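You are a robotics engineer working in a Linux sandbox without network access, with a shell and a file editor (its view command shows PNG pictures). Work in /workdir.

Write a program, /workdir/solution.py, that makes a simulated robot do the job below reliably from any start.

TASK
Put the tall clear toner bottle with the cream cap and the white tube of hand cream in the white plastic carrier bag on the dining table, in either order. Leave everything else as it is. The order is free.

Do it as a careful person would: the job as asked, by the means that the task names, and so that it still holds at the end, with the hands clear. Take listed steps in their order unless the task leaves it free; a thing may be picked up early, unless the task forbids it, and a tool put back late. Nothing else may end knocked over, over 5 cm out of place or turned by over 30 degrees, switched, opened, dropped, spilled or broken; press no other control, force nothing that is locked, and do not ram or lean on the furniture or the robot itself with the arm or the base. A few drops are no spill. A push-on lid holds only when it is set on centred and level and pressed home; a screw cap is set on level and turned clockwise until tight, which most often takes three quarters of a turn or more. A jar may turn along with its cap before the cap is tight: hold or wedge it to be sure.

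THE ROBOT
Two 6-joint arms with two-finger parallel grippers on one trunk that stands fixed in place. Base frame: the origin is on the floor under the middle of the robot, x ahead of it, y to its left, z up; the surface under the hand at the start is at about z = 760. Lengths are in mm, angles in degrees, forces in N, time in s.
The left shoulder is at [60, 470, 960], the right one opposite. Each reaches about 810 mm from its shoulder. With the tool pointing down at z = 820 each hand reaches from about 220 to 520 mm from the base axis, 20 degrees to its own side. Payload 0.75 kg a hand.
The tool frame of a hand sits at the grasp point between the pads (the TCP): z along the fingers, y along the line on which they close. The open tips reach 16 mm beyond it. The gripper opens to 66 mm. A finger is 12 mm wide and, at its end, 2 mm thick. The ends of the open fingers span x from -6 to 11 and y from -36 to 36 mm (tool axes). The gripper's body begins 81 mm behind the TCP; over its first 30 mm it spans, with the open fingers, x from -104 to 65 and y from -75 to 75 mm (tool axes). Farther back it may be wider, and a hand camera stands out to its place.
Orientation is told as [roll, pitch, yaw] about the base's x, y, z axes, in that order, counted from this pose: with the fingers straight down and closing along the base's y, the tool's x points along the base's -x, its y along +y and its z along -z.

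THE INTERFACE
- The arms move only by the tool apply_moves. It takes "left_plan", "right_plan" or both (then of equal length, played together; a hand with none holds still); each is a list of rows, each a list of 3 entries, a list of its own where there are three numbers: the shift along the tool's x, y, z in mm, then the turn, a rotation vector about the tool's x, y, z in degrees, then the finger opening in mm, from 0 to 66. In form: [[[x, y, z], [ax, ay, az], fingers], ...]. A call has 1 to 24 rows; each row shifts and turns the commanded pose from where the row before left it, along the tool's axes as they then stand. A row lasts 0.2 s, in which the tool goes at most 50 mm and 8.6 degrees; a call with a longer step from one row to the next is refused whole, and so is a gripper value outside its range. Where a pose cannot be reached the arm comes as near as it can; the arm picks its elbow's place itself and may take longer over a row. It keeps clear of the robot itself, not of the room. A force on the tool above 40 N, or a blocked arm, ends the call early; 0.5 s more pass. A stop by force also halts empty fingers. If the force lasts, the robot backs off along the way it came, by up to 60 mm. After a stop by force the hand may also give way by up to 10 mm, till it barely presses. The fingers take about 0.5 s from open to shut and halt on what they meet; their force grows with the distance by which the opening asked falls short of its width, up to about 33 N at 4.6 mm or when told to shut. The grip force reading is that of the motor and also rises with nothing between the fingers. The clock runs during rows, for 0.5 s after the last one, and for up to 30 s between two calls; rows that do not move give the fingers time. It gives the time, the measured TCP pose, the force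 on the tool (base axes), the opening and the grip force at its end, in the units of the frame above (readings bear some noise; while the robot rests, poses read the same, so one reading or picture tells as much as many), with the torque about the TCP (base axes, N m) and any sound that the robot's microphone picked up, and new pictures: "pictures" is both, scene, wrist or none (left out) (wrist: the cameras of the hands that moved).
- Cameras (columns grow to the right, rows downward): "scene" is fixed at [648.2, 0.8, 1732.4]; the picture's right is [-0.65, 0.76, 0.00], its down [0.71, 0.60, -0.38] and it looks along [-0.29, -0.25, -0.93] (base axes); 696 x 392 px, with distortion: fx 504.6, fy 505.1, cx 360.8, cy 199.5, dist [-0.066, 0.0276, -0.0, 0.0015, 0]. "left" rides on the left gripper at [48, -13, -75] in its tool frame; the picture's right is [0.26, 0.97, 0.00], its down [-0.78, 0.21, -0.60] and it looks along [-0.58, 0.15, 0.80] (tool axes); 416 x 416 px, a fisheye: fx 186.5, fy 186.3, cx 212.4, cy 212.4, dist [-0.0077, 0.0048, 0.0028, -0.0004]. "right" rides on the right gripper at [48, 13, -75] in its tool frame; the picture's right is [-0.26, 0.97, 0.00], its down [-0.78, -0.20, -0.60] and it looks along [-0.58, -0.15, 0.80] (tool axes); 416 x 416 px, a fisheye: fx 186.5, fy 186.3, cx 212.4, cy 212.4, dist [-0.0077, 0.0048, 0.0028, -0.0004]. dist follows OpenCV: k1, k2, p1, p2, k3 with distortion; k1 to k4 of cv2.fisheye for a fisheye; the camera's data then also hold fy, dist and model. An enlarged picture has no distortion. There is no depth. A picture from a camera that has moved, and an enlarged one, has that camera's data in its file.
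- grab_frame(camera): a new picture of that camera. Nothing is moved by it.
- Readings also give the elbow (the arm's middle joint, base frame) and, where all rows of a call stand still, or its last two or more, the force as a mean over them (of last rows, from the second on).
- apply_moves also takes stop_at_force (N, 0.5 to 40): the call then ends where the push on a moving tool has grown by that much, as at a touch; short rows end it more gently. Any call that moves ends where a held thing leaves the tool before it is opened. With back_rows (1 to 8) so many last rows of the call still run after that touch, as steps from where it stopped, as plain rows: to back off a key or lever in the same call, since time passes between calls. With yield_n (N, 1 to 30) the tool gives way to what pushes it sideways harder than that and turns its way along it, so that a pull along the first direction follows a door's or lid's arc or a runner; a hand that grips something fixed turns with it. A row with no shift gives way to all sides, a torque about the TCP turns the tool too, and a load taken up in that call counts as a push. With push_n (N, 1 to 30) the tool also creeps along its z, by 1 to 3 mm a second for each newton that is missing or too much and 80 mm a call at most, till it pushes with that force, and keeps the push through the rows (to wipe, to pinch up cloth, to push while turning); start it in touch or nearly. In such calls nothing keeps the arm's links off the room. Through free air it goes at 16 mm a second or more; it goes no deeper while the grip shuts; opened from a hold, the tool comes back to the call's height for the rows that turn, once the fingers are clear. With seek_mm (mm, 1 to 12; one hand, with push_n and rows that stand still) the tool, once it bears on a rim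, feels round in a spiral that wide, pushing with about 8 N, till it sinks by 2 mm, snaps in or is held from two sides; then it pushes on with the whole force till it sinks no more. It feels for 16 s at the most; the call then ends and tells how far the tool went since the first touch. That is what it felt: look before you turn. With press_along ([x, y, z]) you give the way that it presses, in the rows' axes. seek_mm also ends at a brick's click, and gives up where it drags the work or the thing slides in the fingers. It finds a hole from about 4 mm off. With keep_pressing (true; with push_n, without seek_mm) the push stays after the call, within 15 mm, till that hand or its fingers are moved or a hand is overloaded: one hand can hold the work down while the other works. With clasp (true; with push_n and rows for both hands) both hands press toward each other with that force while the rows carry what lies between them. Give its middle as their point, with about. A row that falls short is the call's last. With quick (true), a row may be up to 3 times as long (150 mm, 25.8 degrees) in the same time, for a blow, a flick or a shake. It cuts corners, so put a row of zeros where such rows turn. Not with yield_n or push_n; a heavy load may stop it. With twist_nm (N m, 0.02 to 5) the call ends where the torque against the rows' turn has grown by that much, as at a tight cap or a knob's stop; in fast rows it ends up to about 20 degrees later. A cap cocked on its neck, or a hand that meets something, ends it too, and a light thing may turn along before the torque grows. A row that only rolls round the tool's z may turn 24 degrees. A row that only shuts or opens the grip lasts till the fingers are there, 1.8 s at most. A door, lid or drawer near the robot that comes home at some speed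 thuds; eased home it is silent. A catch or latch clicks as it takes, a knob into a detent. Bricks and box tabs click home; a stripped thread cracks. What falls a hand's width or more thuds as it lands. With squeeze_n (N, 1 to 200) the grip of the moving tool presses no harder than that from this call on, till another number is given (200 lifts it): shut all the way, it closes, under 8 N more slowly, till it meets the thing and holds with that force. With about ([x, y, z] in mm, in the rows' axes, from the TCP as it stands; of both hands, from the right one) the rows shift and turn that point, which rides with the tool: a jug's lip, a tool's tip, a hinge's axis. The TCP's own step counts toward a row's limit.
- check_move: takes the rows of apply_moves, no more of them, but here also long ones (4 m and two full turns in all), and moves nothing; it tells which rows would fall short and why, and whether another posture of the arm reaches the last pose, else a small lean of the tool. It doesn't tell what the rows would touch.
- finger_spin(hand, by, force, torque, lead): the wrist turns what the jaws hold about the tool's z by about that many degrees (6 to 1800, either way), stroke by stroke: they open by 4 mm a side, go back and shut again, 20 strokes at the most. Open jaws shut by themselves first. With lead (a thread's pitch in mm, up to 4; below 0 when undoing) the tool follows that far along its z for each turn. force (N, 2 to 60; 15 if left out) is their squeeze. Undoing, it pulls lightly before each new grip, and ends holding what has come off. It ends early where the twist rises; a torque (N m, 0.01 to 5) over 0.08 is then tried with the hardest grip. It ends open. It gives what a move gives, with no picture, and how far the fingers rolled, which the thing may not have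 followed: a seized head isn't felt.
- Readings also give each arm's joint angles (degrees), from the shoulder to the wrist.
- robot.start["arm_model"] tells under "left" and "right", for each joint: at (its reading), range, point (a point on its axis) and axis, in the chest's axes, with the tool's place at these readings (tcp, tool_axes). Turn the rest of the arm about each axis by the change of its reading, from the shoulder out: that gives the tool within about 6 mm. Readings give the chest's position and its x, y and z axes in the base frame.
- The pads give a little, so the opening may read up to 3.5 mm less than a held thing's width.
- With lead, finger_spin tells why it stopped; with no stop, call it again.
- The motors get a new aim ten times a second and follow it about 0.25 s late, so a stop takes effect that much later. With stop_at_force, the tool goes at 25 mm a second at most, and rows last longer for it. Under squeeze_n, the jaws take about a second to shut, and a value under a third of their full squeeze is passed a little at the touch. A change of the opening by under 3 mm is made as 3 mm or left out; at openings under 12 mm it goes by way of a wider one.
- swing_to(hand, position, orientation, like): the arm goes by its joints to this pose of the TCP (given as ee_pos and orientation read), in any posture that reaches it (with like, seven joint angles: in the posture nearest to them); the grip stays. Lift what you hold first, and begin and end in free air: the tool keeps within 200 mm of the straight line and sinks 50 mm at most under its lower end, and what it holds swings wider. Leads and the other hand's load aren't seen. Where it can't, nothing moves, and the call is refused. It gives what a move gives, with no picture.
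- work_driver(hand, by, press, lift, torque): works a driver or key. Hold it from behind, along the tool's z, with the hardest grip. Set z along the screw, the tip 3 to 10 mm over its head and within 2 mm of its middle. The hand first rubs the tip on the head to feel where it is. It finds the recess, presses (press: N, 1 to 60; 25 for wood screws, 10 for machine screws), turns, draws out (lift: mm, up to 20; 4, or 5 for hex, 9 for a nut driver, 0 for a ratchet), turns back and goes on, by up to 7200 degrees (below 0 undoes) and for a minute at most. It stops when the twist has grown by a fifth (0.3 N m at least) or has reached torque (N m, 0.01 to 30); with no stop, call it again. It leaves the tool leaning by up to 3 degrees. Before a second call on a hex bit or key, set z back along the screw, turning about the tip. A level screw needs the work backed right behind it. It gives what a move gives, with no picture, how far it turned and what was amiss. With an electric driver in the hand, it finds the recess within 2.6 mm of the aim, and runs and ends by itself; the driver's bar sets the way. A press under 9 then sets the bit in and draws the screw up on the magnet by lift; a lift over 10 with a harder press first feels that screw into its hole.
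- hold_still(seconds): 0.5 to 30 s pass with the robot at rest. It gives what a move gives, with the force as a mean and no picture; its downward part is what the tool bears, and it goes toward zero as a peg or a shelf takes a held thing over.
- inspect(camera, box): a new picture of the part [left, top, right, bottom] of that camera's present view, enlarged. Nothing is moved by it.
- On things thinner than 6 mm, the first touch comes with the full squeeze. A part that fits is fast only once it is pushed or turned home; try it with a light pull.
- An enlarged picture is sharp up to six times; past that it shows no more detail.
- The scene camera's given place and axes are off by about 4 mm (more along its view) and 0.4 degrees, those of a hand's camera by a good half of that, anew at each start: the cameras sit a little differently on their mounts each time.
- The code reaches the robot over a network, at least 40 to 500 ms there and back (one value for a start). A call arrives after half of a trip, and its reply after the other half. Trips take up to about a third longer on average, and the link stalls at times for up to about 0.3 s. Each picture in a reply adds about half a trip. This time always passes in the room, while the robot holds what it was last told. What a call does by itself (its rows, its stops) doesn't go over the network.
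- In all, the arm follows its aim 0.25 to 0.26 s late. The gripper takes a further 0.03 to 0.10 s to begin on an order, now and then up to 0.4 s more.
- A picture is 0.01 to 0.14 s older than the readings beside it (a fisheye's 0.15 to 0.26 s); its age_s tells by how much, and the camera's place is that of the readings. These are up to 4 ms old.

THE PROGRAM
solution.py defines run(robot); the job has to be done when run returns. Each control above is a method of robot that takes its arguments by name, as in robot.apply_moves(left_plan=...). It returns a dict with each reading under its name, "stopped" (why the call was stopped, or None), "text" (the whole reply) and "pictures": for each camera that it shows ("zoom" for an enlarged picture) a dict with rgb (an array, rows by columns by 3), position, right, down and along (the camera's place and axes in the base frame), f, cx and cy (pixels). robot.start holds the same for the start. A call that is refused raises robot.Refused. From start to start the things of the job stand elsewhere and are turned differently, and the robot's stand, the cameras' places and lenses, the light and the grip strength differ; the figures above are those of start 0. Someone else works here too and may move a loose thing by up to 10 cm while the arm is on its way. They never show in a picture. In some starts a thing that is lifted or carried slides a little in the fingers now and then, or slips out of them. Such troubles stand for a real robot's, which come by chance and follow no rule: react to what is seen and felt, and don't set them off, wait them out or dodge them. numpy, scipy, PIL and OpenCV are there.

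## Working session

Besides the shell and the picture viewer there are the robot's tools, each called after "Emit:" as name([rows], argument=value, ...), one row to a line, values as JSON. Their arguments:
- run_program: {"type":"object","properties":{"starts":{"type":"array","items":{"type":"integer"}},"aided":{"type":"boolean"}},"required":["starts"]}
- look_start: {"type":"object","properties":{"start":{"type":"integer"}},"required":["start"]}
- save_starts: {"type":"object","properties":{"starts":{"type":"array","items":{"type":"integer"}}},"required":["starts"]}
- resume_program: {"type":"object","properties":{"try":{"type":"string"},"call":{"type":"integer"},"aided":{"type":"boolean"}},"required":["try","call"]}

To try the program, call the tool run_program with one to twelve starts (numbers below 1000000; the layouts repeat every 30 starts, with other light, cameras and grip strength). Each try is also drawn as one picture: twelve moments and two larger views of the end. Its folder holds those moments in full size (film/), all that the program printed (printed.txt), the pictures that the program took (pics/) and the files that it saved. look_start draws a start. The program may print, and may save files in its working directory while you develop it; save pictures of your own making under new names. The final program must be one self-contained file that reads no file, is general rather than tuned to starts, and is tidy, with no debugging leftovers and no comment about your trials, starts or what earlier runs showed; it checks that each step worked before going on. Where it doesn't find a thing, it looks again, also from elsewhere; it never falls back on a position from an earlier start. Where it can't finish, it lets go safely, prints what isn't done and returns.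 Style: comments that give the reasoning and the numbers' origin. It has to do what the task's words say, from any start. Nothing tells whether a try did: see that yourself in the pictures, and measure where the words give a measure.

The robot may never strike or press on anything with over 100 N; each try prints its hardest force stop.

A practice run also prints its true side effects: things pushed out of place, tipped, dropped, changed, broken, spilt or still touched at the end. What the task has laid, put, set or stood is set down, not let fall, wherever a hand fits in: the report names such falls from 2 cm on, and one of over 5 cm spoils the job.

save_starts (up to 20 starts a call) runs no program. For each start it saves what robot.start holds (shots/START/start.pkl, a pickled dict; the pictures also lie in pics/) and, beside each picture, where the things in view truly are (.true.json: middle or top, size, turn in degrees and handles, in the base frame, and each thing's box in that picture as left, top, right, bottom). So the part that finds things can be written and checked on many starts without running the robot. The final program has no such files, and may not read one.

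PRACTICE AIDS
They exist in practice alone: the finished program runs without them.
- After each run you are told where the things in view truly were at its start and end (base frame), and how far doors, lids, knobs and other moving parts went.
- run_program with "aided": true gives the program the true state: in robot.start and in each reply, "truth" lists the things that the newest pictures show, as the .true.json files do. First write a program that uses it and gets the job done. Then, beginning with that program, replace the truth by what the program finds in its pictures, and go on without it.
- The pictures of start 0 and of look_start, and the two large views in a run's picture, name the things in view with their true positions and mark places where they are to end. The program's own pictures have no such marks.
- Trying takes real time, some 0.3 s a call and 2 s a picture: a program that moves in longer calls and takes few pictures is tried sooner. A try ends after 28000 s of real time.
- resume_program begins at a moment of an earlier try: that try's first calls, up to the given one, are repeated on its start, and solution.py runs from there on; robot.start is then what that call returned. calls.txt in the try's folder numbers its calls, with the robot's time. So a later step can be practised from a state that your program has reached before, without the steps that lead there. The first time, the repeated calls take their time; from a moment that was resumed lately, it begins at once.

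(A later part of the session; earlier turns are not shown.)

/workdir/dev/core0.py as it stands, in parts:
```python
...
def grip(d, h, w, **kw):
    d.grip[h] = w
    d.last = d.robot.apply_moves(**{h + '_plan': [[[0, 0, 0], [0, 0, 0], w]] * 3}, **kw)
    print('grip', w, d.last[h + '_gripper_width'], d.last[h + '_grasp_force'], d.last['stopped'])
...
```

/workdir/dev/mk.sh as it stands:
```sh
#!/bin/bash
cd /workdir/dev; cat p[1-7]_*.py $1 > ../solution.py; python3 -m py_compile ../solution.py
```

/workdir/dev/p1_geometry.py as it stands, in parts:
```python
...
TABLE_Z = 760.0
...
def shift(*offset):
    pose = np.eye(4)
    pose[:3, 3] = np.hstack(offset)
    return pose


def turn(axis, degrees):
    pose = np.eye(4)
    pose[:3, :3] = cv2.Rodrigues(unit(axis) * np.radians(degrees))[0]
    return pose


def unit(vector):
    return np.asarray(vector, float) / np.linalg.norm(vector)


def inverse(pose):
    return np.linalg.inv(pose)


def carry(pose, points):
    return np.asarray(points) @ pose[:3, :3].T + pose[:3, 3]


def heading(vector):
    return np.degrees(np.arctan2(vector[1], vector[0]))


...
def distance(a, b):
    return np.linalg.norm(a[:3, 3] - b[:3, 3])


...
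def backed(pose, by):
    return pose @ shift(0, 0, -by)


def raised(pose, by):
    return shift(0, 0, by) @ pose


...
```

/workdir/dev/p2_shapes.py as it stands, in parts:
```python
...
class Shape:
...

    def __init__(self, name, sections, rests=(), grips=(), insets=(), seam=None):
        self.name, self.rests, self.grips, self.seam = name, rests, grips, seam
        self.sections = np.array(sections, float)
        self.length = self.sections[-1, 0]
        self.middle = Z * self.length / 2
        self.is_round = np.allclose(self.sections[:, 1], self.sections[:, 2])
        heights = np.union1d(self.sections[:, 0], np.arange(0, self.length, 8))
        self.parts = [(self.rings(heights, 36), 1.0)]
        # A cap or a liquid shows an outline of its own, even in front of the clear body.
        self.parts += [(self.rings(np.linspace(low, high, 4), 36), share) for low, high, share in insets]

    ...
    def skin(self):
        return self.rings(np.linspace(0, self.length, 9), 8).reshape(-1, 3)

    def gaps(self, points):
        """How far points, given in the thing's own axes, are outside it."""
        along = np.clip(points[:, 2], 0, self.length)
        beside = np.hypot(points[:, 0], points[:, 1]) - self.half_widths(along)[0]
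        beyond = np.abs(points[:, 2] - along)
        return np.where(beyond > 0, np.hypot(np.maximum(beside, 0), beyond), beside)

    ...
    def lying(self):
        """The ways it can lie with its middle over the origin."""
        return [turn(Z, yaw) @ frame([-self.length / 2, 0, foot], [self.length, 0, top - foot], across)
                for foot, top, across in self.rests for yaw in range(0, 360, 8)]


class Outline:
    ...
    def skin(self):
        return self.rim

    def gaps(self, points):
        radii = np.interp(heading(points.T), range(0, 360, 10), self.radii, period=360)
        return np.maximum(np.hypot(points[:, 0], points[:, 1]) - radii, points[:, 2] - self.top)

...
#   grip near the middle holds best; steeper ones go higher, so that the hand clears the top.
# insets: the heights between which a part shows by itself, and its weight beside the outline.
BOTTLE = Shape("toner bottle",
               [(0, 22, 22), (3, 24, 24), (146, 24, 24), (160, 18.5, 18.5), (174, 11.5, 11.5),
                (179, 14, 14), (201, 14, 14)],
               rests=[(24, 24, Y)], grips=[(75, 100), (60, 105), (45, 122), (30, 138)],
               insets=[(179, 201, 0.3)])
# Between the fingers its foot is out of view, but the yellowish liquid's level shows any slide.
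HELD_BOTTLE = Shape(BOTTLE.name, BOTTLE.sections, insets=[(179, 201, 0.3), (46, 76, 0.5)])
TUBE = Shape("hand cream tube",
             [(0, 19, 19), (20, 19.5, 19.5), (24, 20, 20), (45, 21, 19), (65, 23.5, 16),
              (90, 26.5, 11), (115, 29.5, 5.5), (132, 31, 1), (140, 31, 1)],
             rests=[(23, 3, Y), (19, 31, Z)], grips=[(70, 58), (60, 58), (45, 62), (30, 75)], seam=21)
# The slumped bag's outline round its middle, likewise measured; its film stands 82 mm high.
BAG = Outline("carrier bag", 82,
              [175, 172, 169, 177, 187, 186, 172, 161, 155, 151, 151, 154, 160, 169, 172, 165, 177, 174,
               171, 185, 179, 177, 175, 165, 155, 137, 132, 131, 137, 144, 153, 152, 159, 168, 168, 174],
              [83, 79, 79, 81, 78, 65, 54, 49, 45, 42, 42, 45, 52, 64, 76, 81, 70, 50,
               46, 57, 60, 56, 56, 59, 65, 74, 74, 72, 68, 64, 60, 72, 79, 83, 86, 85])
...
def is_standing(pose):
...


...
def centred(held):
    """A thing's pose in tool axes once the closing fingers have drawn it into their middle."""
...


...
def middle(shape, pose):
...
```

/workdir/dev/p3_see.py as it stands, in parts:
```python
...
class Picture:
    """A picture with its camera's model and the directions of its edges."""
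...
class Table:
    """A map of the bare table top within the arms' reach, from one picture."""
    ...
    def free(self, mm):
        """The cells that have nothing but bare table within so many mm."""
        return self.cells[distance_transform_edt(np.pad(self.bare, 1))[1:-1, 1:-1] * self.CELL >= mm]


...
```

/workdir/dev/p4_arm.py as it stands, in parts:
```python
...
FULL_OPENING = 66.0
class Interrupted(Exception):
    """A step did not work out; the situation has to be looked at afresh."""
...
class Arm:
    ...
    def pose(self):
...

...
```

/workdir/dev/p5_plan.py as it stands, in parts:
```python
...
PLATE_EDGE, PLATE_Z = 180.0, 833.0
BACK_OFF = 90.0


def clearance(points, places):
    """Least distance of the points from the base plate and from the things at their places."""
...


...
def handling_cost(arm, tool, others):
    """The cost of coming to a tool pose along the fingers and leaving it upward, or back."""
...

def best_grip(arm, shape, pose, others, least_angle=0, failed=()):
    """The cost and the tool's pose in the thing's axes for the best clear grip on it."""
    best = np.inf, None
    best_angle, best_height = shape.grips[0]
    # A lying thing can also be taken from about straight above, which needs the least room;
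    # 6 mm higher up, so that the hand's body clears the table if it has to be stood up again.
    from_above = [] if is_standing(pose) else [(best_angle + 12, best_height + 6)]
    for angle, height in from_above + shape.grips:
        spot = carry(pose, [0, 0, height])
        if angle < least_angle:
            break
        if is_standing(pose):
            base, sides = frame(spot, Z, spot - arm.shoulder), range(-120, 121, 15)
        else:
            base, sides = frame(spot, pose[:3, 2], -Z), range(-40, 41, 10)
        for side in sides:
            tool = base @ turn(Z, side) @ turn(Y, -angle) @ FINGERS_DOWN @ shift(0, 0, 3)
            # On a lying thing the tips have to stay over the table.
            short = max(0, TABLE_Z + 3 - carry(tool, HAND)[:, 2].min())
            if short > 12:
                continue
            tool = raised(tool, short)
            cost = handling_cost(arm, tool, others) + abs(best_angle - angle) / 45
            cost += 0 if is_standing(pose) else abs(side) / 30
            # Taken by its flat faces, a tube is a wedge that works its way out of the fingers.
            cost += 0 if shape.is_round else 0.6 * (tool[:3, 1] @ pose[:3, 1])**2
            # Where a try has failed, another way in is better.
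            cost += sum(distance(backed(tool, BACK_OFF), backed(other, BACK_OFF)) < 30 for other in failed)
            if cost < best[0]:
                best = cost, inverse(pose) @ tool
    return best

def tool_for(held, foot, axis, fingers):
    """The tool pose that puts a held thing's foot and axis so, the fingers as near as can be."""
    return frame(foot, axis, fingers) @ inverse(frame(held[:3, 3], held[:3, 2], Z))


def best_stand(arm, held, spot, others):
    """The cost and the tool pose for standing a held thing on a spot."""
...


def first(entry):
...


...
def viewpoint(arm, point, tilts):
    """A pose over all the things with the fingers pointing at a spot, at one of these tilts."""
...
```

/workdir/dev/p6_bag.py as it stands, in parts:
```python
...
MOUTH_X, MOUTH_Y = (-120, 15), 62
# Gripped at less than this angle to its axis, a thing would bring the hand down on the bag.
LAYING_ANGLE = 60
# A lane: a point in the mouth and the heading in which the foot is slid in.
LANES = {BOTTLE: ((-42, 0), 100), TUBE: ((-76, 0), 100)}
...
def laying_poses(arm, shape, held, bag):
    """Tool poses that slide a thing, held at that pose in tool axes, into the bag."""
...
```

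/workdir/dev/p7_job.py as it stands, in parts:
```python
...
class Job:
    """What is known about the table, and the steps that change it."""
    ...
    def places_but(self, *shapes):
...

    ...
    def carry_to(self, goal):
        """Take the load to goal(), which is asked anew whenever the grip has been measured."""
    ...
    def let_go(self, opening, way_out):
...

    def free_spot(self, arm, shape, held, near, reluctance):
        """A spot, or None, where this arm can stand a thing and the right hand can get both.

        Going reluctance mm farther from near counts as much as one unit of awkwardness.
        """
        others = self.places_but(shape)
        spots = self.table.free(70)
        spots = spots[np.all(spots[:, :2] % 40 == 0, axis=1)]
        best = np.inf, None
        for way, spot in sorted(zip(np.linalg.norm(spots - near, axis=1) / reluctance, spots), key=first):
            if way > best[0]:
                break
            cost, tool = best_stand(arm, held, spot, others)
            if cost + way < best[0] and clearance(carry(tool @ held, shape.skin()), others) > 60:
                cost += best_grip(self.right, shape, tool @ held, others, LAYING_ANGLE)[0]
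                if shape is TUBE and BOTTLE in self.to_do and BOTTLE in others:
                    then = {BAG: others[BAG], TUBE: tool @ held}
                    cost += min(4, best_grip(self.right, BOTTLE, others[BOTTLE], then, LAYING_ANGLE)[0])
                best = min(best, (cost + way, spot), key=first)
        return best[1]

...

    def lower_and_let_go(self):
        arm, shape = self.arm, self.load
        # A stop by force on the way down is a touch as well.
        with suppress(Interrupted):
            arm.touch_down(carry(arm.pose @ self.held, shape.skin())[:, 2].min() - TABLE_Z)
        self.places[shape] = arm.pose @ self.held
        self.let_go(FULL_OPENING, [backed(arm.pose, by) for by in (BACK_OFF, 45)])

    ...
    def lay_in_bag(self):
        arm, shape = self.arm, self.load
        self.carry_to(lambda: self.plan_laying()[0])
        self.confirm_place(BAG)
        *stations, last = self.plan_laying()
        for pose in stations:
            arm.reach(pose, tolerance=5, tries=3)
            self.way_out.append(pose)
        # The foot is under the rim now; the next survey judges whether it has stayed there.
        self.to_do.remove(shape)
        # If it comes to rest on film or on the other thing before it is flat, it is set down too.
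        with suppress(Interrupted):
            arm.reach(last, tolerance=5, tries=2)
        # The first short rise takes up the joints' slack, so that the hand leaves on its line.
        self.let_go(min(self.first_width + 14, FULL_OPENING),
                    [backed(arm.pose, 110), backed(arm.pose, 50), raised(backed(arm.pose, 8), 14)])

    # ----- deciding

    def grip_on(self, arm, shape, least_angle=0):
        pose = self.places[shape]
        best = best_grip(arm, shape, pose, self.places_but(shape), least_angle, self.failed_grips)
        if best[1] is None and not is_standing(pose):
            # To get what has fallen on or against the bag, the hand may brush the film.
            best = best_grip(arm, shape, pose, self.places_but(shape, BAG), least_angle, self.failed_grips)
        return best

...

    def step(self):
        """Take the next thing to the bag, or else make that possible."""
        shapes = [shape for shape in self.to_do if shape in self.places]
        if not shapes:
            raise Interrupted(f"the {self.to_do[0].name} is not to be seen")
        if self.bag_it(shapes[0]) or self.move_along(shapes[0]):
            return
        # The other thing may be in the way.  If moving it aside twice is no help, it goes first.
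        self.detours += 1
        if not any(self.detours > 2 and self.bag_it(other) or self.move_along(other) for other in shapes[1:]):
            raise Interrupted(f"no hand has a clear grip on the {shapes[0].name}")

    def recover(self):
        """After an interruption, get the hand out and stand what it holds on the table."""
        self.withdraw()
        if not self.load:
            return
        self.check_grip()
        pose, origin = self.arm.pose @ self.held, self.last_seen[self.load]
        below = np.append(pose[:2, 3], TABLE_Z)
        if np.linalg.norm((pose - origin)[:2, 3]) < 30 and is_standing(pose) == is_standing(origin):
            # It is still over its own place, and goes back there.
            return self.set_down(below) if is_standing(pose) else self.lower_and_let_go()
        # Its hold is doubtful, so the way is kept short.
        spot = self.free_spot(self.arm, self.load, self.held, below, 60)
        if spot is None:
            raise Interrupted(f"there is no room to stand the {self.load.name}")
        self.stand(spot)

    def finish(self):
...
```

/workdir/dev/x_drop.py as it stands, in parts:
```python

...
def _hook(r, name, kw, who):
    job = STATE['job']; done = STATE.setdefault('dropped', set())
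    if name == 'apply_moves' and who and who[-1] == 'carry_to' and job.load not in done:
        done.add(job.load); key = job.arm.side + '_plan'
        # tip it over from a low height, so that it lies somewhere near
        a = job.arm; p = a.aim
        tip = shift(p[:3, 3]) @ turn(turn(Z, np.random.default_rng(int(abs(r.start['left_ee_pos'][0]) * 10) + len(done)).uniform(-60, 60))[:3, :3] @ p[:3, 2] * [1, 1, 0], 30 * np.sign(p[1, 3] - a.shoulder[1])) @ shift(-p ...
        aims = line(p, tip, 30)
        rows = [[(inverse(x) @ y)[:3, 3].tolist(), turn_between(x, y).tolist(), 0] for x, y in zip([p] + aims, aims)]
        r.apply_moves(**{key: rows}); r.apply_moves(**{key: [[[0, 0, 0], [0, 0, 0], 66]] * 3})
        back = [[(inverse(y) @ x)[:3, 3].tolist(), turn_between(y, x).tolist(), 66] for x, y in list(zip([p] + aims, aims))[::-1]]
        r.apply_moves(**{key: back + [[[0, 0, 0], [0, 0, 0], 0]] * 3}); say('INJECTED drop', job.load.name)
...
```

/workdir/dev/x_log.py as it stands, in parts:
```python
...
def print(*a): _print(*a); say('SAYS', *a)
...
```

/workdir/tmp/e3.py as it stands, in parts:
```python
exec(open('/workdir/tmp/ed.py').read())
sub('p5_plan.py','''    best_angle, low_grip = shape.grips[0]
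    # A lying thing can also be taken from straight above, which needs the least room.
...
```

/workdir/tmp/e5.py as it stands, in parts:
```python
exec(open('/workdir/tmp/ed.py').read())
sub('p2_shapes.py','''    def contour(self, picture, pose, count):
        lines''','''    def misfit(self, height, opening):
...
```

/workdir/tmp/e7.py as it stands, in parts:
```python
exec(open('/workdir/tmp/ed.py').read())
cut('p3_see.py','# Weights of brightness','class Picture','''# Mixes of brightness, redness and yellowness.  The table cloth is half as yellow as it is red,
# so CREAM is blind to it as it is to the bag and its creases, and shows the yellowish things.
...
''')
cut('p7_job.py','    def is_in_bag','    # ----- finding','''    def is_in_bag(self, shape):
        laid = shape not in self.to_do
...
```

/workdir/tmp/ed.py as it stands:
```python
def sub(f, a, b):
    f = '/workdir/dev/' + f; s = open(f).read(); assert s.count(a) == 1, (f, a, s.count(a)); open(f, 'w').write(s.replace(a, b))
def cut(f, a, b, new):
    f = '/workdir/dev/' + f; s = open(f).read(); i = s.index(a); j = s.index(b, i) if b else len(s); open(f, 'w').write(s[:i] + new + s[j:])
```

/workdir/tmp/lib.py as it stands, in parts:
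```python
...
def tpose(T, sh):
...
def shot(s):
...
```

```bash
cd /workdir; python3 - <<'E'
exec(open('/workdir/tmp/ed.py').read())
cut('p7_job.py','''        # The first short rise takes up''','''    # ----- deciding''','''        # A rising arm first draws in by 6 mm, and its lower tip would drag the bag along.
        outward = unit((arm.pose[:3, 3] - arm.shoulder) * [1, 1, 0])
        self.let_go(min(self.first_width + 14, FULL_OPENING),
                    [backed(arm.pose, 110), backed(arm.pose, 50), shift(7 * outward + 22 * Z) @ arm.pose])

''')
E
cat tmp/t4.py; grep -l "thud" runs/0*/log.txt | while read f; do echo $f $(grep -m1 thud $f | cut -c1-150); done
```

```text
exec(open('/workdir/tmp/lib.py').read())
class R: start=pickle.load(open(f'shots/7/start.pkl','rb'))
rng=np.random.default_rng(1)
from collections import Counter
for shape in (BOTTLE,TUBE):
  res=Counter()
  for k in range(int(sys.argv[1])):
    j=Job(R); bag=shift(rng.choice([644,644,694]),rng.choice([-197,-247,-297]),760)
    posts=shape.lying()
    while True:
        pose=shift(rng.uniform(230,600),rng.uniform(-350,200),760)@posts[rng.integers(len(posts) if shape is BOTTLE else 45)]
        j.places={BAG:bag}
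        if shape is BOTTLE: j.places[TUBE]=shift(rng.uniform(300,550),rng.uniform(-60,200),760)@turn(Z,rng.uniform(0,180))
        if clearance(carry(pose,shape.skin()),j.places)>0 and carry(pose,shape.skin())[:,0].min()>185 and (shape is TUBE or clearance(carry(j.places[TUBE],TUBE.skin()),{BAG:bag})>20): break
    j.places[shape]=pose
    if shape is TUBE: j.to_do=[TUBE]
    j.table=Table(Picture(R.start['pictures']['scene'],.7)); j.table.bare[:]=False; c=j.table.cells; j.table.bare=(c[...,0]>200)&(c[...,0]<600)&(c[...,1]<200)&(BAG.gaps(carry(inverse(j.places[BAG]),c.reshape(-1,3))).reshape(c.shape[:2])>0)
    out=[]
    def pick(arm,sh,grip):
        tool=j.places[sh]@grip; out.append(f"{arm.side[0]} {sh.name[:4]} a{np.degrees(np.arccos(-grip[2,2])):.0f} c{handling_cost(arm,tool,j.places_but(sh)):.1f}"); viewpoint(arm,middle(sh,j.places[sh]),(50,40,30,20,10) if is_standing(j.places[sh]) else (10,20,30,40))
        j.arm,j.load,j.held=arm,sh,centred(inverse(grip)); del j.places[sh]
    def lay(): w=laying_poses(j.right,j.load,j.held,j.places[BAG]); out.append('bag lean %.0f |'%np.degrees(np.arcsin(abs(w[-1][2,1])))); j.to_do.remove(j.load)
    def stand(spot): j.places[j.load]=best_stand(j.arm,j.held,spot,j.places)[1]@j.held; out.append(f'{spot[:2]} |')
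    j.pick,j.lay_in_bag,j.stand=pick,lay,stand
    t=time.time()
    try:
        for _ in range(5):
            if j.to_do: j.step()
    except Interrupted as e: out.append(str(e))
    res[not j.to_do]+=1
    if j.to_do or len(sys.argv)>2: print(bag[:2,3],middle(shape,pose)[:2],'yaw %.0f'%heading(pose[:3,2]),*out,'%.1fs'%(time.time()-t))
  print(shape.name,res)
runs/014_start20/log.txt #46 t55 park/travel lS w65.9 [553 358 925] d[5 1 24] F10 han[453 546 35]t89 heard: thud
runs/015_start4/log.txt #30 t61 lay_in_b/travel r12 w0.0 [568 -294 1053] d[-45 -16 68] F16 han[556 -253 786]t84 pla[682 -252 794] heard: thud stopped in row 5 (right hand): t
runs/015_start7/log.txt #73 t129 stand/travel r11 w0.0 [559 -434 1052] d[47 67 -79] F4 ton[510 -292 784]t90 han[583 -283 773]t98 pla[622 -304 790] heard: thud stopped in row
runs/019_start0/log.txt #61 t84 lower_an/let_go r3 w65.3 [397 71 868] d[0 0 15] F28 ton[528 -21 784]t90 heard: thud
runs/027_start302/log.txt #30 t42 lay_in_b/carry_to r11 w0.0 [316 -25 993] d[6 -1 -80] F3 ton[218 -151 784]t90 heard: thud stopped in row 7 (right hand): the held thing left th
```

```bash
cd /workdir; cat > tmp/t13.py <<'E'
exec(open('/workdir/tmp/lib.py').read())
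from collections import Counter
class R: start=pickle.load(open(f'shots/7/start.pkl','rb'))
rng=np.random.default_rng(1)
LAY=[]
for s in range(30):
    T=shot(s)[1]; LAY.append((np.array(T['plastic carrier bag']['centre'][:2]),tpose(T,BOTTLE),tpose(T,TUBE)))
def cases(shape,n):
    rng=np.random.default_rng(1 if shape is BOTTLE else 2); posts=shape.lying(); out=[]
    while len(out)<n:
        b,pb,pt=LAY[rng.integers(30)]; bag=shift(b,760); places={BAG:bag}
        src=(pb if shape is BOTTLE else pt)[:2,3]
        if shape is BOTTLE: places[TUBE]=pt
        elif src[1]>130 and rng.random()<.5: src=np.array([445,75.])
        at=src+(b+[-50,0]-src)*max(0,rng.uniform(-.6,1))
        post=posts[rng.integers(len(posts) if shape is BOTTLE else 45)]
        pose=shift(at+post[:2,2]*shape.length*.5+rng.normal(size=2)*(45 if shape is BOTTLE else 25),760)@post
        m=middle(shape,pose)
        if m[0]<205 or m[1]>280 or (m[0]>600 and m[1]>-100): continue
        if clearance(carry(pose,shape.skin()),places)>-10: places[shape]=pose; out.append(places)
    return out
def play(places,shape):
    j=Job(R); j.places=dict(places)
    if shape is TUBE: j.to_do=[TUBE]
    j.table=Table(Picture(R.start['pictures']['scene'],.7)); c=j.table.cells; j.table.bare=(c[...,0]>195)&(c[...,0]<600)&(c[...,1]<290)&(BAG.gaps(carry(inverse(j.places[BAG]),c.reshape(-1,3))).reshape(c.shape[:2])>0)
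    out=[]
    def pick(arm,sh,grip,*a,**k):
        tool=j.places[sh]@grip; out.append(f"{arm.side[0]} {sh.name[:4]} a{np.degrees(np.arccos(-grip[2,2])):.0f} h{grip[2,3]:.0f}"); viewpoint(arm,middle(sh,j.places[sh]),(50,40,30,20,10) if is_standing(j.places[sh]) else (10,20,30,40))
        j.arm,j.load,j.held=arm,sh,centred(inverse(grip)); del j.places[sh]
    def lay(): w=laying_poses(j.right,j.load,j.held,j.places[BAG]); out.append('bag |'); j.to_do.remove(j.load)
    def stand(spot): j.places[j.load]=best_stand(j.arm,j.held,spot,j.places)[1]@j.held; out.append(f'{spot[:2]} |')
    def drag(arm,sh,grip,move,*a): pick(arm,sh,grip); j.places[sh]=move; out.append(f'drag to {middle(sh,move)[:2]} yaw {heading(move[:3,2]):.0f}|')
    j.pick,j.lay_in_bag,j.stand,j.drag=pick,lay,stand,drag
    try:
        for _ in range(6):
            if j.to_do: j.step()
    except Interrupted as e: out.append(str(e))
    return not j.to_do,out
if __name__=='__main__':
  for shape in (BOTTLE,TUBE):
    if len(sys.argv)>2 and sys.argv[2]!=shape.name[0]: continue
    res=Counter()
    for places in cases(shape,int(sys.argv[1])):
        t=time.time(); ok,out=play(places,shape); res[ok]+=1; pose=places[shape]
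        if not ok or 'drag' in ''.join(out): print('OK' if ok else '--',places[BAG][:2,3],middle(shape,pose)[:2].round(),'yaw %.0f'%heading(pose[:3,2]),*out,'%.1fs'%(time.time()-t),flush=True)
    print(shape.name,res)
E
(python3 tmp/t13.py 80 t > tmp/t13a.out 2>&1 &); timeout 570 python3 tmp/t13.py 80 h > tmp/t13b.out 2>&1; sleep 100; cut -c1-170 tmp/t13a.out tmp/t13b.out
```

```text
-- [ 644. -247.] [503. -54.] yaw 64 l hand a30 h72 [400.  80.] | r hand a70 h57 [400.  80.] | r hand a70 h57 bag | no hand has a clear grip on the toner bottle 3.1s
-- [ 644. -197.] [486. -34.] yaw 32 l hand a70 h57 [400. 160.] | l hand a70 h57 [400. 160.] | r hand a70 h57 bag | no hand has a clear grip on the toner bottle 1.9s
-- [ 644. -247.] [513.  57.] yaw -8 l hand a30 h72 [440. -40.] | r hand a70 h57 [440. -40.] | r hand a70 h57 bag | no hand has a clear grip on the toner bottle 2.9s
-- [ 644. -247.] [589.  74.] yaw 24 l hand a70 h57 [440. -40.] | r hand a70 h57 [440. -40.] | r hand a70 h57 bag | no hand has a clear grip on the toner bottle 3.3s
-- [ 644. -198.] [564. 107.] yaw -80 l hand a70 h57 [440.  80.] | l hand a70 h57 [440.  80.] | r hand a70 h57 bag | no hand has a clear grip on the toner bottle 2.3s
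-- [ 644. -248.] [546. -39.] yaw 24 l hand a45 h60 [400.  80.] | r hand a70 h57 [400.  80.] | r hand a70 h57 bag | no hand has a clear grip on the toner bottle 3.1s
-- [ 644. -197.] [225. 213.] yaw 72 r hand a70 h57 [440.   0.] | r hand a70 h57 [440.   0.] | r hand a70 h57 bag | no hand has a clear grip on the toner bottle 4.4s
-- [ 644. -297.] [554. -53.] yaw 72 l hand a70 h57 [440.  80.] | l hand a70 h57 [440.  80.] | r hand a70 h57 bag | no hand has a clear grip on the toner bottle 2.5s
-- [ 644. -298.] [544.  61.] yaw -48 r hand a70 h57 [480. -40.] | r hand a70 h57 [480. -40.] | r hand a70 h57 bag | no hand has a clear grip on the toner bottle 4.1s
-- [ 644. -247.] [473.  60.] yaw -48 l hand a70 h57 [ 400. -120.] | l hand a70 h57 [ 400. -120.] | r hand a70 h57 bag | no hand has a clear grip on the toner bottle 1.9s
toner bottle Counter({True: 70, False: 10})
-- [ 644. -297.] [ 474. -158.] yaw -144 no hand has a clear grip on the hand cream tube 0.0s
-- [ 644. -248.] [400. 131.] yaw 136 no hand has a clear grip on the hand cream tube 0.0s
-- [ 644. -247.] [521.  -6.] yaw -88 no hand has a clear grip on the hand cream tube 0.0s
-- [ 644. -247.] [502. -70.] yaw 8 no hand has a clear grip on the hand cream tube 0.0s
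-- [ 644. -248.] [560.  55.] yaw 32 no hand has a clear grip on the hand cream tube 0.0s
-- [ 644. -248.] [535.  73.] yaw -16 no hand has a clear grip on the hand cream tube 0.0s
-- [ 694. -247.] [511.  -4.] yaw -48 no hand has a clear grip on the hand cream tube 0.0s
-- [ 644. -198.] [539.  79.] yaw 16 no hand has a clear grip on the hand cream tube 0.0s
-- [ 644. -247.] [555.   3.] yaw 16 no hand has a clear grip on the hand cream tube 0.0s
-- [ 644. -198.] [494.  10.] yaw -64 no hand has a clear grip on the hand cream tube 0.0s
-- [ 644. -297.] [521.  38.] yaw 0 no hand has a clear grip on the hand cream tube 0.0s
-- [ 644. -197.] [488.  38.] yaw 64 no hand has a clear grip on the hand cream tube 0.0s
-- [ 644. -247.] [548.  28.] yaw 56 no hand has a clear grip on the hand cream tube 0.0s
-- [ 644. -197.] [460. 105.] yaw 136 no hand has a clear grip on the hand cream tube 0.0s
-- [ 644. -197.] [570. 275.] yaw -32 no hand has a clear grip on the hand cream tube 0.0s
-- [ 644. -248.] [582. -34.] yaw 16 no hand has a clear grip on the hand cream tube 0.0s
-- [ 644. -297.] [537. -41.] yaw 24 no hand has a clear grip on the hand cream tube 0.0s
-- [ 644. -248.] [525.  41.] yaw 32 no hand has a clear grip on the hand cream tube 0.0s
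-- [ 644. -248.] [522.  87.] yaw 48 no hand has a clear grip on the hand cream tube 0.0s
-- [ 644. -247.] [527.  35.] yaw 48 no hand has a clear grip on the hand cream tube 0.0s
-- [ 644. -247.] [452. 106.] yaw -16 no hand has a clear grip on the hand cream tube 0.0s
-- [ 644. -297.] [333. -99.] yaw -128 no hand has a clear grip on the hand cream tube 0.0s
-- [ 644. -247.] [528. 142.] yaw -112 no hand has a clear grip on the hand cream tube 0.0s
-- [ 644. -247.] [462.  38.] yaw -32 no hand has a clear grip on the hand cream tube 0.0s
-- [ 644. -247.] [494.  12.] yaw -56 no hand has a clear grip on the hand cream tube 0.0s
hand cream tube Counter({True: 55, False: 25})
```

```bash
cd /workdir; cp -r dev tmp/dev_before_turn; python3 - <<'E'
exec(open('/workdir/tmp/ed.py').read())
sub('p2_shapes.py','def __init__(self, name, sections, rests=(), grips=(), insets=(), seam=None):\n        self.name, self.rests, self.grips, self.seam = name, rests, grips, seam\n',
 'def __init__(self, name, sections, rests=(), grips=(), pinches=(), insets=(), seam=None):\n        self.name, self.rests, self.grips, self.seam = name, rests, grips, seam\n        self.pinches = list(product(range(45, 136, 15), pinches))\n')
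sub('p2_shapes.py','# insets: the heights between','# pinches: heights at which it can be lifted lying, at any angle, though not carried to the bag.\n# insets: the heights between')
sub('p2_shapes.py','               insets=[(179, 201, 0.3)])\n# Between','               pinches=[70, 100], insets=[(179, 201, 0.3)])\n# Between')
sub('p2_shapes.py','(45, 62), (30, 75)], seam=21)','(45, 62), (30, 75)],\n             pinches=[14, 40], seam=21)')
cut('p5_plan.py','def best_grip(','        if is_standing(pose):\n            base','''def proper_grips(shape, pose, least_angle=0):
    """The grips by which a thing can be stood up, or with LAYING_ANGLE, be laid in the bag."""
    angle, height = shape.grips[0]
    # A lying thing can also be taken from about straight above, which needs the least room;
    # 6 mm higher up, so that the hand's body clears the table if it has to be stood up again.
    from_above = [] if is_standing(pose) else [(angle + 12, height + 6)]
    return [grip for grip in from_above + shape.grips if grip[0] >= least_angle]


def best_grip(arm, shape, pose, others, grips, failed=()):
    """The cost and the tool's pose in the thing's axes for the best of these grips that is clear."""
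    best = np.inf, None
    for angle, height in grips:
        spot = carry(pose, [0, 0, height])
''')
sub('p5_plan.py','abs(best_angle - angle) / 45','abs(shape.grips[0][0] - angle) / 45')
sub('p5_plan.py','''def tool_for(held''','''def laying_cost(arm, shape, pose, others):
    """The cost of gripping a thing at this pose so that it can be laid in the bag."""
    return best_grip(arm, shape, pose, others, proper_grips(shape, pose, LAYING_ANGLE))[0]


def tool_for(held''')
sub('p6_bag.py','''# Gripped at less than this angle to its axis, a thing would bring the hand down on the bag.
LAYING_ANGLE = 60
''','')
sub('p5_plan.py','''BACK_OFF = 90.0
''','''# From this far back along the fingers, their tips are 50 mm clear of either thing.
BACK_OFF = 90.0
# Gripped at less than this angle to its axis, a thing would bring the hand down on the bag.
LAYING_ANGLE = 60
''')
sub('p7_job.py','''        spots = self.table.free(70)
        spots = spots[np.all(spots[:, :2] % 40 == 0, axis=1)]
''','''        spots = self.table.free(70)
''')
sub('p3_see.py','''        """The cells that have nothing but bare table within so many mm."""
        return self.cells[distance_transform_edt(np.pad(self.bare, 1))[1:-1, 1:-1] * self.CELL >= mm]
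''','''        """Spots, 40 mm apart, that have nothing but bare table within so many mm."""
        spots = self.cells[distance_transform_edt(np.pad(self.bare, 1))[1:-1, 1:-1] * self.CELL >= mm]
        return spots[np.all(spots[:, :2] % 40 == 0, axis=1)]
''')
sub('p7_job.py','cost += best_grip(self.right, shape, tool @ held, others, LAYING_ANGLE)[0]','cost += laying_cost(self.right, shape, tool @ held, others)')
sub('p7_job.py','min(4, best_grip(self.right, BOTTLE, others[BOTTLE], then, LAYING_ANGLE)[0])','min(4, laying_cost(self.right, BOTTLE, others[BOTTLE], then))')
cut('p7_job.py','    def grip_on(','    def step(','''    def grip_on(self, arm, shape, grips):
        pose = self.places[shape]
        best = best_grip(arm, shape, pose, self.places_but(shape), grips, self.failed_grips)
        if best[1] is None and not is_standing(pose):
            # To get what has fallen on or against the bag, the hand may brush the film.
            best = best_grip(arm, shape, pose, self.places_but(shape, BAG), grips, self.failed_grips)
        return best

    def holds_on(self, shape, grips):
        """(arm, grip) for each arm that has one of these grips on a thing, the better first."""
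        options = [(*self.grip_on(arm, shape, grips), arm) for arm in (self.left, self.right)]
        return [(arm, grip) for _, grip, arm in sorted(options, key=first) if grip is not None]

    def bag_it(self, shape):
        grip = self.grip_on(self.right, shape, proper_grips(shape, self.places[shape], LAYING_ANGLE))[1]
        if grip is not None:
            self.pick(self.right, shape, grip)
            self.lay_in_bag()
        return grip is not None

    def move_along(self, shape):
        """Stand a thing where the right hand can get it, and where it is not in the way."""
        pose = self.places[shape]
        for arm, grip in self.holds_on(shape, proper_grips(shape, pose)):
            spot = self.free_spot(arm, shape, inverse(grip), pose[:3, 3], 500)
            if spot is not None:
                self.pick(arm, shape, grip)
                self.stand(spot)
                return True
        return False

    def turn_round(self, shape):
        """Pinch a fallen thing any way at all, and lay it where the right hand can get it."""
        pose, others = self.places[shape], self.places_but(shape)
        centre = np.append(middle(shape, pose)[:2], TABLE_Z)
        for arm, grip in [] if is_standing(pose) else self.holds_on(shape, shape.pinches):
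            best = np.inf, None
            for spot, yaw in product(self.table.free(70), range(-180, 180, 20)):
                laid = shift(spot) @ turn(Z, yaw) @ shift(-centre) @ pose
                cost = handling_cost(arm, laid @ grip, others) + abs(yaw) / 180 + distance(laid, pose) / 500
                if cost < best[0] and clearance(carry(laid, shape.skin()), others) > 40:
                    best = min(best, (cost + laying_cost(self.right, shape, laid, others), laid), key=first)
            if best[1] is not None:
                self.pick(arm, shape, grip)
                self.lay_down(best[1] @ grip)
                return True
        return False

''')
sub('p7_job.py','if self.bag_it(shapes[0]) or self.move_along(shapes[0]):','if self.bag_it(shapes[0]) or self.move_along(shapes[0]) or self.turn_round(shapes[0]):')
sub('p7_job.py','''    def lower_and_let_go(self):''','''    def lay_down(self, tool):
        self.carry_to(lambda: raised(tool, 50))
        self.lower_and_let_go()

    def lower_and_let_go(self):''')
s=open('tmp/t13.py').read()
s=s.replace("""    def drag(arm,sh,grip,move,*a): pick(arm,sh,grip); j.places[sh]=move; out.append(f'drag to {middle(sh,move)[:2]} yaw {heading(move[:3,2]):.0f}|')""","""    def drag(tool): move=j.places[j.load]=tool@inverse(j.g); out.append(f'drag to {middle(j.load,move)[:2]} yaw {heading(move[:3,2]):.0f}|')""").replace("j.drag=","j.lay_down=").replace("del j.places[sh]","del j.places[sh]; j.g=grip")
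open('tmp/t13.py','w').write(s)
E
(python3 tmp/t13.py 80 t > tmp/t13a.out 2>&1 &); timeout 570 python3 tmp/t13.py 80 h > tmp/t13b.out 2>&1; sleep 30; cut -c1-190 tmp/t13a.out tmp/t13b.out
```

```text
OK [ 644. -247.] [503. -54.] yaw 64 r tone a120 h72 drag to [ 320. -120.] yaw 84| r tone a75 h99 bag | r hand a70 h57 bag | 2.4s
OK [ 644. -197.] [486. -34.] yaw 32 r tone a105 h71 drag to [320. -40.] yaw 112| r tone a87 h106 bag | l hand a70 h57 [440.  80.] | r hand a70 h57 bag | 3.9s
OK [ 644. -247.] [513.  57.] yaw -8 l tone a135 h72 drag to [320.   0.] yaw -128| r tone a75 h99 bag | l hand a70 h57 [480.  40.] | r hand a70 h57 bag | 1.3s
OK [ 644. -198.] [342.  35.] yaw 128 r tone a105 h71 drag to [320. -40.] yaw 128| r tone a75 h99 bag | r hand a70 h57 bag | 2.8s
OK [ 644. -247.] [589.  74.] yaw 24 l hand a70 h57 [440. -40.] | l tone a105 h71 drag to [320.  80.] yaw -96| r tone a75 h99 bag | r hand a70 h57 bag | 2.3s
OK [ 644. -198.] [564. 107.] yaw -80 l tone a105 h101 drag to [400.  -0.] yaw -100| r tone a75 h99 bag | l hand a70 h57 [440.  80.] | r hand a70 h57 bag | 1.2s
OK [ 644. -248.] [422. -33.] yaw 48 r tone a120 h72 drag to [ 320. -200.] yaw -112| r tone a87 h106 bag | r hand a70 h57 bag | 3.3s
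OK [ 644. -248.] [474. -38.] yaw 56 r tone a105 h71 drag to [ 360. -120.] yaw 76| r tone a75 h99 bag | r hand a70 h57 bag | 2.0s
OK [ 644. -248.] [407.   4.] yaw 72 r tone a120 h71 drag to [320. -40.] yaw 132| r tone a87 h106 bag | r hand a70 h57 bag | 3.0s
OK [ 644. -248.] [546. -39.] yaw 24 r tone a135 h72 drag to [ 480. -560.] yaw 4| r tone a75 h99 bag | r hand a70 h57 bag | 1.0s
-- [ 644. -197.] [225. 213.] yaw 72 r hand a70 h57 [440.   0.] | r hand a70 h57 [440.   0.] | r hand a70 h57 bag | no hand has a clear grip on the toner bottle 4.8s
OK [ 644. -297.] [554. -53.] yaw 72 r tone a105 h101 drag to [400. -80.] yaw 92| r tone a87 h106 bag | r hand a70 h57 bag | 3.0s
OK [ 644. -297.] [330. 135.] yaw 88 r tone a135 h72 drag to [ 440. -560.] yaw -12| r tone a75 h99 bag | r hand a70 h57 bag | 1.5s
OK [ 644. -298.] [544.  61.] yaw -48 l tone a105 h71 drag to [320.  40.] yaw -108| r tone a75 h99 bag | r hand a70 h57 bag | 1.0s
OK [ 644. -247.] [473.  60.] yaw -48 l tone a90 h70 drag to [320.  40.] yaw -108| r tone a75 h99 bag | l hand a70 h57 [440.  80.] | r hand a70 h57 bag | 1.4s
OK [ 644. -247.] [495.  -9.] yaw 112 r tone a90 h70 drag to [360. -80.] yaw 132| r tone a75 h99 bag | r hand a70 h57 bag | 3.9s
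toner bottle Counter({True: 79, False: 1})
OK [ 644. -297.] [ 474. -158.] yaw -144 r hand a75 h12 drag to [360. -40.] yaw -144| r hand a82 h62 bag | 1.6s
OK [ 644. -248.] [400. 131.] yaw 136 l hand a75 h12 drag to [400.  40.] yaw -144| r hand a70 h56 bag | 0.8s
OK [ 644. -247.] [521.  -6.] yaw -88 r hand a60 h37 drag to [400.  40.] yaw -108| r hand a70 h56 bag | 1.0s
OK [ 644. -247.] [502. -70.] yaw 8 r hand a120 h15 drag to [ 320. -200.] yaw -112| r hand a82 h62 bag | 1.9s
OK [ 644. -248.] [560.  55.] yaw 32 r hand a135 h15 drag to [ 320. -120.] yaw 92| r hand a70 h56 bag | 1.5s
OK [ 644. -248.] [535.  73.] yaw -16 l hand a105 h14 drag to [400.  40.] yaw -116| r hand a70 h56 bag | 0.8s
OK [ 694. -247.] [511.  -4.] yaw -48 l hand a120 h15 drag to [400. -80.] yaw -48| r hand a82 h62 bag | 0.7s
OK [ 644. -198.] [539.  79.] yaw 16 l hand a105 h14 drag to [360.  40.] yaw -104| r hand a70 h56 bag | 1.0s
OK [ 644. -247.] [555.   3.] yaw 16 r hand a120 h15 drag to [ 360. -120.] yaw 76| r hand a82 h62 bag | 2.0s
OK [ 644. -198.] [494.  10.] yaw -64 l hand a105 h14 drag to [400.  40.] yaw -104| r hand a70 h56 bag | 0.7s
OK [ 644. -297.] [521.  38.] yaw 0 l hand a105 h14 drag to [360. -80.] yaw -20| r hand a82 h62 bag | 0.9s
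OK [ 644. -197.] [488.  38.] yaw 64 l hand a75 h38 drag to [320. -80.] yaw 84| r hand a82 h62 bag | 0.7s
OK [ 644. -247.] [548.  28.] yaw 56 r hand a120 h14 drag to [360. -80.] yaw 76| r hand a82 h62 bag | 1.9s
OK [ 644. -197.] [460. 105.] yaw 136 l hand a75 h12 drag to [400.   0.] yaw 176| r hand a70 h56 bag | 0.7s
OK [ 644. -197.] [570. 275.] yaw -32 l hand a90 h14 drag to [360.  40.] yaw -112| r hand a70 h56 bag | 0.8s
OK [ 644. -248.] [582. -34.] yaw 16 r hand a120 h14 drag to [ 320. -120.] yaw 96| r hand a70 h56 bag | 1.8s
OK [ 644. -297.] [537. -41.] yaw 24 r hand a105 h14 drag to [ 360. -160.] yaw 44| r hand a82 h62 bag | 1.3s
OK [ 644. -248.] [525.  41.] yaw 32 r hand a120 h15 drag to [320. -80.] yaw 92| r hand a82 h62 bag | 1.8s
OK [ 644. -248.] [522.  87.] yaw 48 l hand a75 h12 drag to [320. -40.] yaw 88| r hand a82 h62 bag | 0.9s
OK [ 644. -247.] [527.  35.] yaw 48 r hand a120 h15 drag to [320. -80.] yaw 88| r hand a82 h62 bag | 1.7s
OK [ 644. -247.] [452. 106.] yaw -16 l hand a90 h14 drag to [360.  40.] yaw -96| r hand a70 h56 bag | 0.8s
OK [ 644. -297.] [333. -99.] yaw -128 r hand a75 h12 drag to [360. -40.] yaw -148| r hand a82 h62 bag | 1.5s
OK [ 644. -247.] [528. 142.] yaw -112 l hand a90 h13 drag to [400.  40.] yaw -132| r hand a70 h56 bag | 0.7s
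OK [ 644. -247.] [462.  38.] yaw -32 l hand a105 h14 drag to [360.  40.] yaw -112| r hand a70 h56 bag | 0.8s
OK [ 644. -247.] [494.  12.] yaw -56 l hand a105 h14 drag to [400.  40.] yaw -116| r hand a70 h56 bag | 0.7s
hand cream tube Counter({True: 80})
```

```bash
cd /workdir; python3 - <<'E'
exec(open('/workdir/tmp/ed.py').read())
sub('p7_job.py','abs(yaw) / 180 + distance(laid, pose) / 500','abs(yaw) / 180 + np.linalg.norm(spot - centre) / 150')
sub('p7_job.py','''        if spot is None:
            raise Interrupted(f"there is no room to stand the {self.load.name}")
        self.stand(spot)
''','''        return self.lower_and_let_go() if spot is None else self.stand(spot)
''')
s=open('dev/x_drop.py').read()
i=s.index("        tip = shift"); j=s.index("        aims = line")
s=s[:i]+"""        d = turn(Z, np.random.default_rng(int(abs(r.start['left_ee_pos'][0]) * 10) + len(done)).uniform(-35, 35))[:3, :3] @ p[:3, 2] * [1, 1, 0]
        tip = shift(p[:3, 3] - 10 * Z) @ turn(np.cross(Z, d), 32) @ shift(-p[:3, 3]) @ p
"""+s[j:]
open('dev/x_drop2.py','w').write(s)
E
sed -n '/def recover/,/def finish/p' dev/p7_job.py; bash dev/mk.sh "x_log.py x_drop2.py"
```

```text
    def recover(self):
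        """After an interruption, get the hand out and stand what it holds on the table."""
        self.withdraw()
        if not self.load:
            return
        self.check_grip()
        pose, origin = self.arm.pose @ self.held, self.last_seen[self.load]
        below = np.append(pose[:2, 3], TABLE_Z)
        if np.linalg.norm((pose - origin)[:2, 3]) < 30 and is_standing(pose) == is_standing(origin):
            # It is still over its own place, and goes back there.
            return self.set_down(below) if is_standing(pose) else self.lower_and_let_go()
        # Its hold is doubtful, so the way is kept short.
        spot = self.free_spot(self.arm, self.load, self.held, below, 60)
        return self.lower_and_let_go() if spot is None else self.stand(spot)

    def finish(self):
```

Emit:
run_program(starts=[330,333,335,338,339,340], aided=true)

```text
start 330: the program ran to its end; ended at 366 s after 307 calls; force stops 0; side effects: none; picture: runs/028_start330/film.png
truly, at the start (base frame, mm): toner bottle middle [396.0, -16.0, 859.0], turned 67.0 degrees; plastic carrier bag middle [644.0, -297.0, 806.0]; hand cream tube middle [424.0, -142.0, 830.0], turned -74.0 degrees; toner bottle cap middle [396.0, -16.0, 953.0], turned 67.0 degrees
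truly, at the end (base frame, mm): toner bottle middle [624.0, -261.0, 784.0], turned 11.0 degrees; plastic carrier bag middle [636.0, -274.0, 796.0]; hand cream tube middle [565.0, -249.0, 773.0], turned -178.0 degrees
truly, parts that move: wipe pack lid turns from 0 (shut) to 160 (open) degrees: -0 at the start, -0 to -0 on the way, -0 at the end
Looking again, because the toner bottle is not in the fingers.
Looking again, because the hand cream tube has slipped in the fingers.
Looking again, because the hand cream tube has slipped in the fingers.
The toner bottle is in the bag.
The hand cream tube is in the bag.

start 333: the program ran to its end; ended at 410 s after 296 calls; force stops 0; side effects: none; picture: runs/028_start333/film.png
truly, at the start (base frame, mm): toner bottle middle [366.0, 18.0, 859.0], turned -118.0 degrees; plastic carrier bag middle [644.0, -197.0, 806.0]; hand cream tube middle [342.0, 132.0, 830.0], turned 53.0 degrees; toner bottle cap middle [366.0, 18.0, 953.0], turned -118.0 degrees
truly, at the end (base frame, mm): toner bottle middle [611.0, -169.0, 784.0], turned 13.0 degrees; plastic carrier bag middle [628.0, -192.0, 795.0]; hand cream tube middle [555.0, -193.0, 775.0], turned 7.0 degrees
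truly, parts that move: wipe pack lid turns from 0 (shut) to 160 (open) degrees: -0 at the start, -0 to -0 on the way, -0 at the end
Looking again, because the toner bottle is not in the fingers.
Looking again, because the hand cream tube is not in the fingers.
The toner bottle is in the bag.
The hand cream tube is in the bag.

start 335: the program ran to its end; ended at 398 s after 247 calls; force stops 1, the hardest at 62 N; side effects: carrier bag was pushed out of place; picture: runs/028_start335/film.png
truly, at the start (base frame, mm): toner bottle middle [403.0, -85.0, 859.0], turned -126.0 degrees; plastic carrier bag middle [644.0, -247.0, 806.0]; hand cream tube middle [440.0, 86.0, 830.0], turned 54.0 degrees; toner bottle cap middle [403.0, -85.0, 953.0], turned -126.0 degrees
truly, at the end (base frame, mm): toner bottle middle [657.0, -248.0, 784.0], turned -11.0 degrees; plastic carrier bag middle [666.0, -203.0, 789.0]; hand cream tube middle [598.0, -195.0, 773.0], turned 13.0 degrees
truly, parts that move: wipe pack lid turns from 0 (shut) to 160 (open) degrees: -0 at the start, -0 to -0 on the way, -0 at the end
Looking again, because the toner bottle has slipped in the fingers.
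Looking again, because the hand cream tube has been moved.
Looking again, because the hand cream tube has slipped in the fingers.
Looking again, because the right arm stopped in row 6 (right hand): the force on the tool passed its limit at 62 N (the readings are from after the stop); the commanded pose is now the measured one.
The toner bottle is in the bag.
The hand cream tube is in the bag.

start 338: the program ran to its end; ended at 787 s after 495 calls; force stops 0; side effects: none; picture: runs/028_start338/film.png
truly, at the start (base frame, mm): toner bottle middle [372.0, 99.0, 859.0], turned 52.0 degrees; plastic carrier bag middle [644.0, -297.0, 806.0]; hand cream tube middle [418.0, -51.0, 830.0], turned 170.0 degrees; toner bottle cap middle [372.0, 99.0, 953.0], turned 52.0 degrees
truly, at the end (base frame, mm): toner bottle middle [609.0, -271.0, 783.0], turned 16.0 degrees; plastic carrier bag middle [633.0, -298.0, 795.0]; hand cream tube middle [562.0, -275.0, 779.0], turned 13.0 degrees
Looking again, because the toner bottle has slipped in the fingers.
Looking again, because the toner bottle has slipped in the fingers.
Looking again, because the toner bottle has slipped in the fingers.
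Looking again, because the toner bottle has slipped in the fingers.
Looking again, because the toner bottle has slipped in the fingers.
Looking again, because the hand cream tube has slipped in the fingers.
Looking again, because the hand cream tube has slipped in the fingers.
Looking again, because the hand cream tube has slipped in the fingers.
Looking again, because the hand cream tube has slipped in the fingers.
The toner bottle is in the bag.
The hand cream tube is in the bag.

start 339: the program ran to its end; ended at 445 s after 304 calls; force stops 1, the hardest at 58 N; side effects: none; picture: runs/028_start339/film.png
truly, at the start (base frame, mm): toner bottle middle [434.0, 20.0, 859.0], turned 69.0 degrees; plastic carrier bag middle [644.0, -248.0, 806.0]; hand cream tube middle [410.0, 139.0, 830.0], turned -70.0 degrees; toner bottle cap middle [434.0, 20.0, 953.0], turned 69.0 degrees
truly, at the end (base frame, mm): toner bottle middle [622.0, -214.0, 783.0], turned -166.0 degrees; plastic carrier bag middle [640.0, -244.0, 797.0]; hand cream tube middle [578.0, -231.0, 773.0], turned -170.0 degrees
truly, parts that move: wipe pack lid turns from 0 (shut) to 160 (open) degrees: -0 at the start, -0 to -0 on the way, -0 at the end
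Looking again, because the toner bottle is not in the fingers.
Looking again, because the hand cream tube has slipped in the fingers.
Looking again, because the right arm stopped in row 3 (right hand): the force on the tool passed its limit at 58 N (the readings are from after the stop); the commanded pose is now the measured one.
The toner bottle is in the bag.
The hand cream tube is in the bag.

start 340: the program ran to its end; ended at 385 s after 318 calls; force stops 0; side effects: none; picture: runs/028_start340/film.png
truly, at the start (base frame, mm): toner bottle middle [257.0, 5.0, 859.0], turned 69.0 degrees; plastic carrier bag middle [644.0, -298.0, 806.0]; hand cream tube middle [464.0, 71.0, 830.0], turned 121.0 degrees; toner bottle cap middle [257.0, 5.0, 953.0], turned 69.0 degrees
truly, at the end (base frame, mm): toner bottle middle [616.0, -267.0, 784.0], turned -167.0 degrees; plastic carrier bag middle [636.0, -293.0, 797.0]; hand cream tube middle [560.0, -286.0, 773.0], turned 15.0 degrees
truly, parts that move: wipe pack lid turns from 0 (shut) to 160 (open) degrees: -0 at the start, -0 to -0 on the way, -0 at the end
Looking again, because the toner bottle is not in the fingers.
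Looking again, because the hand cream tube has slipped in the fingers.
The toner bottle is in the bag.
The hand cream tube is in the bag.
```

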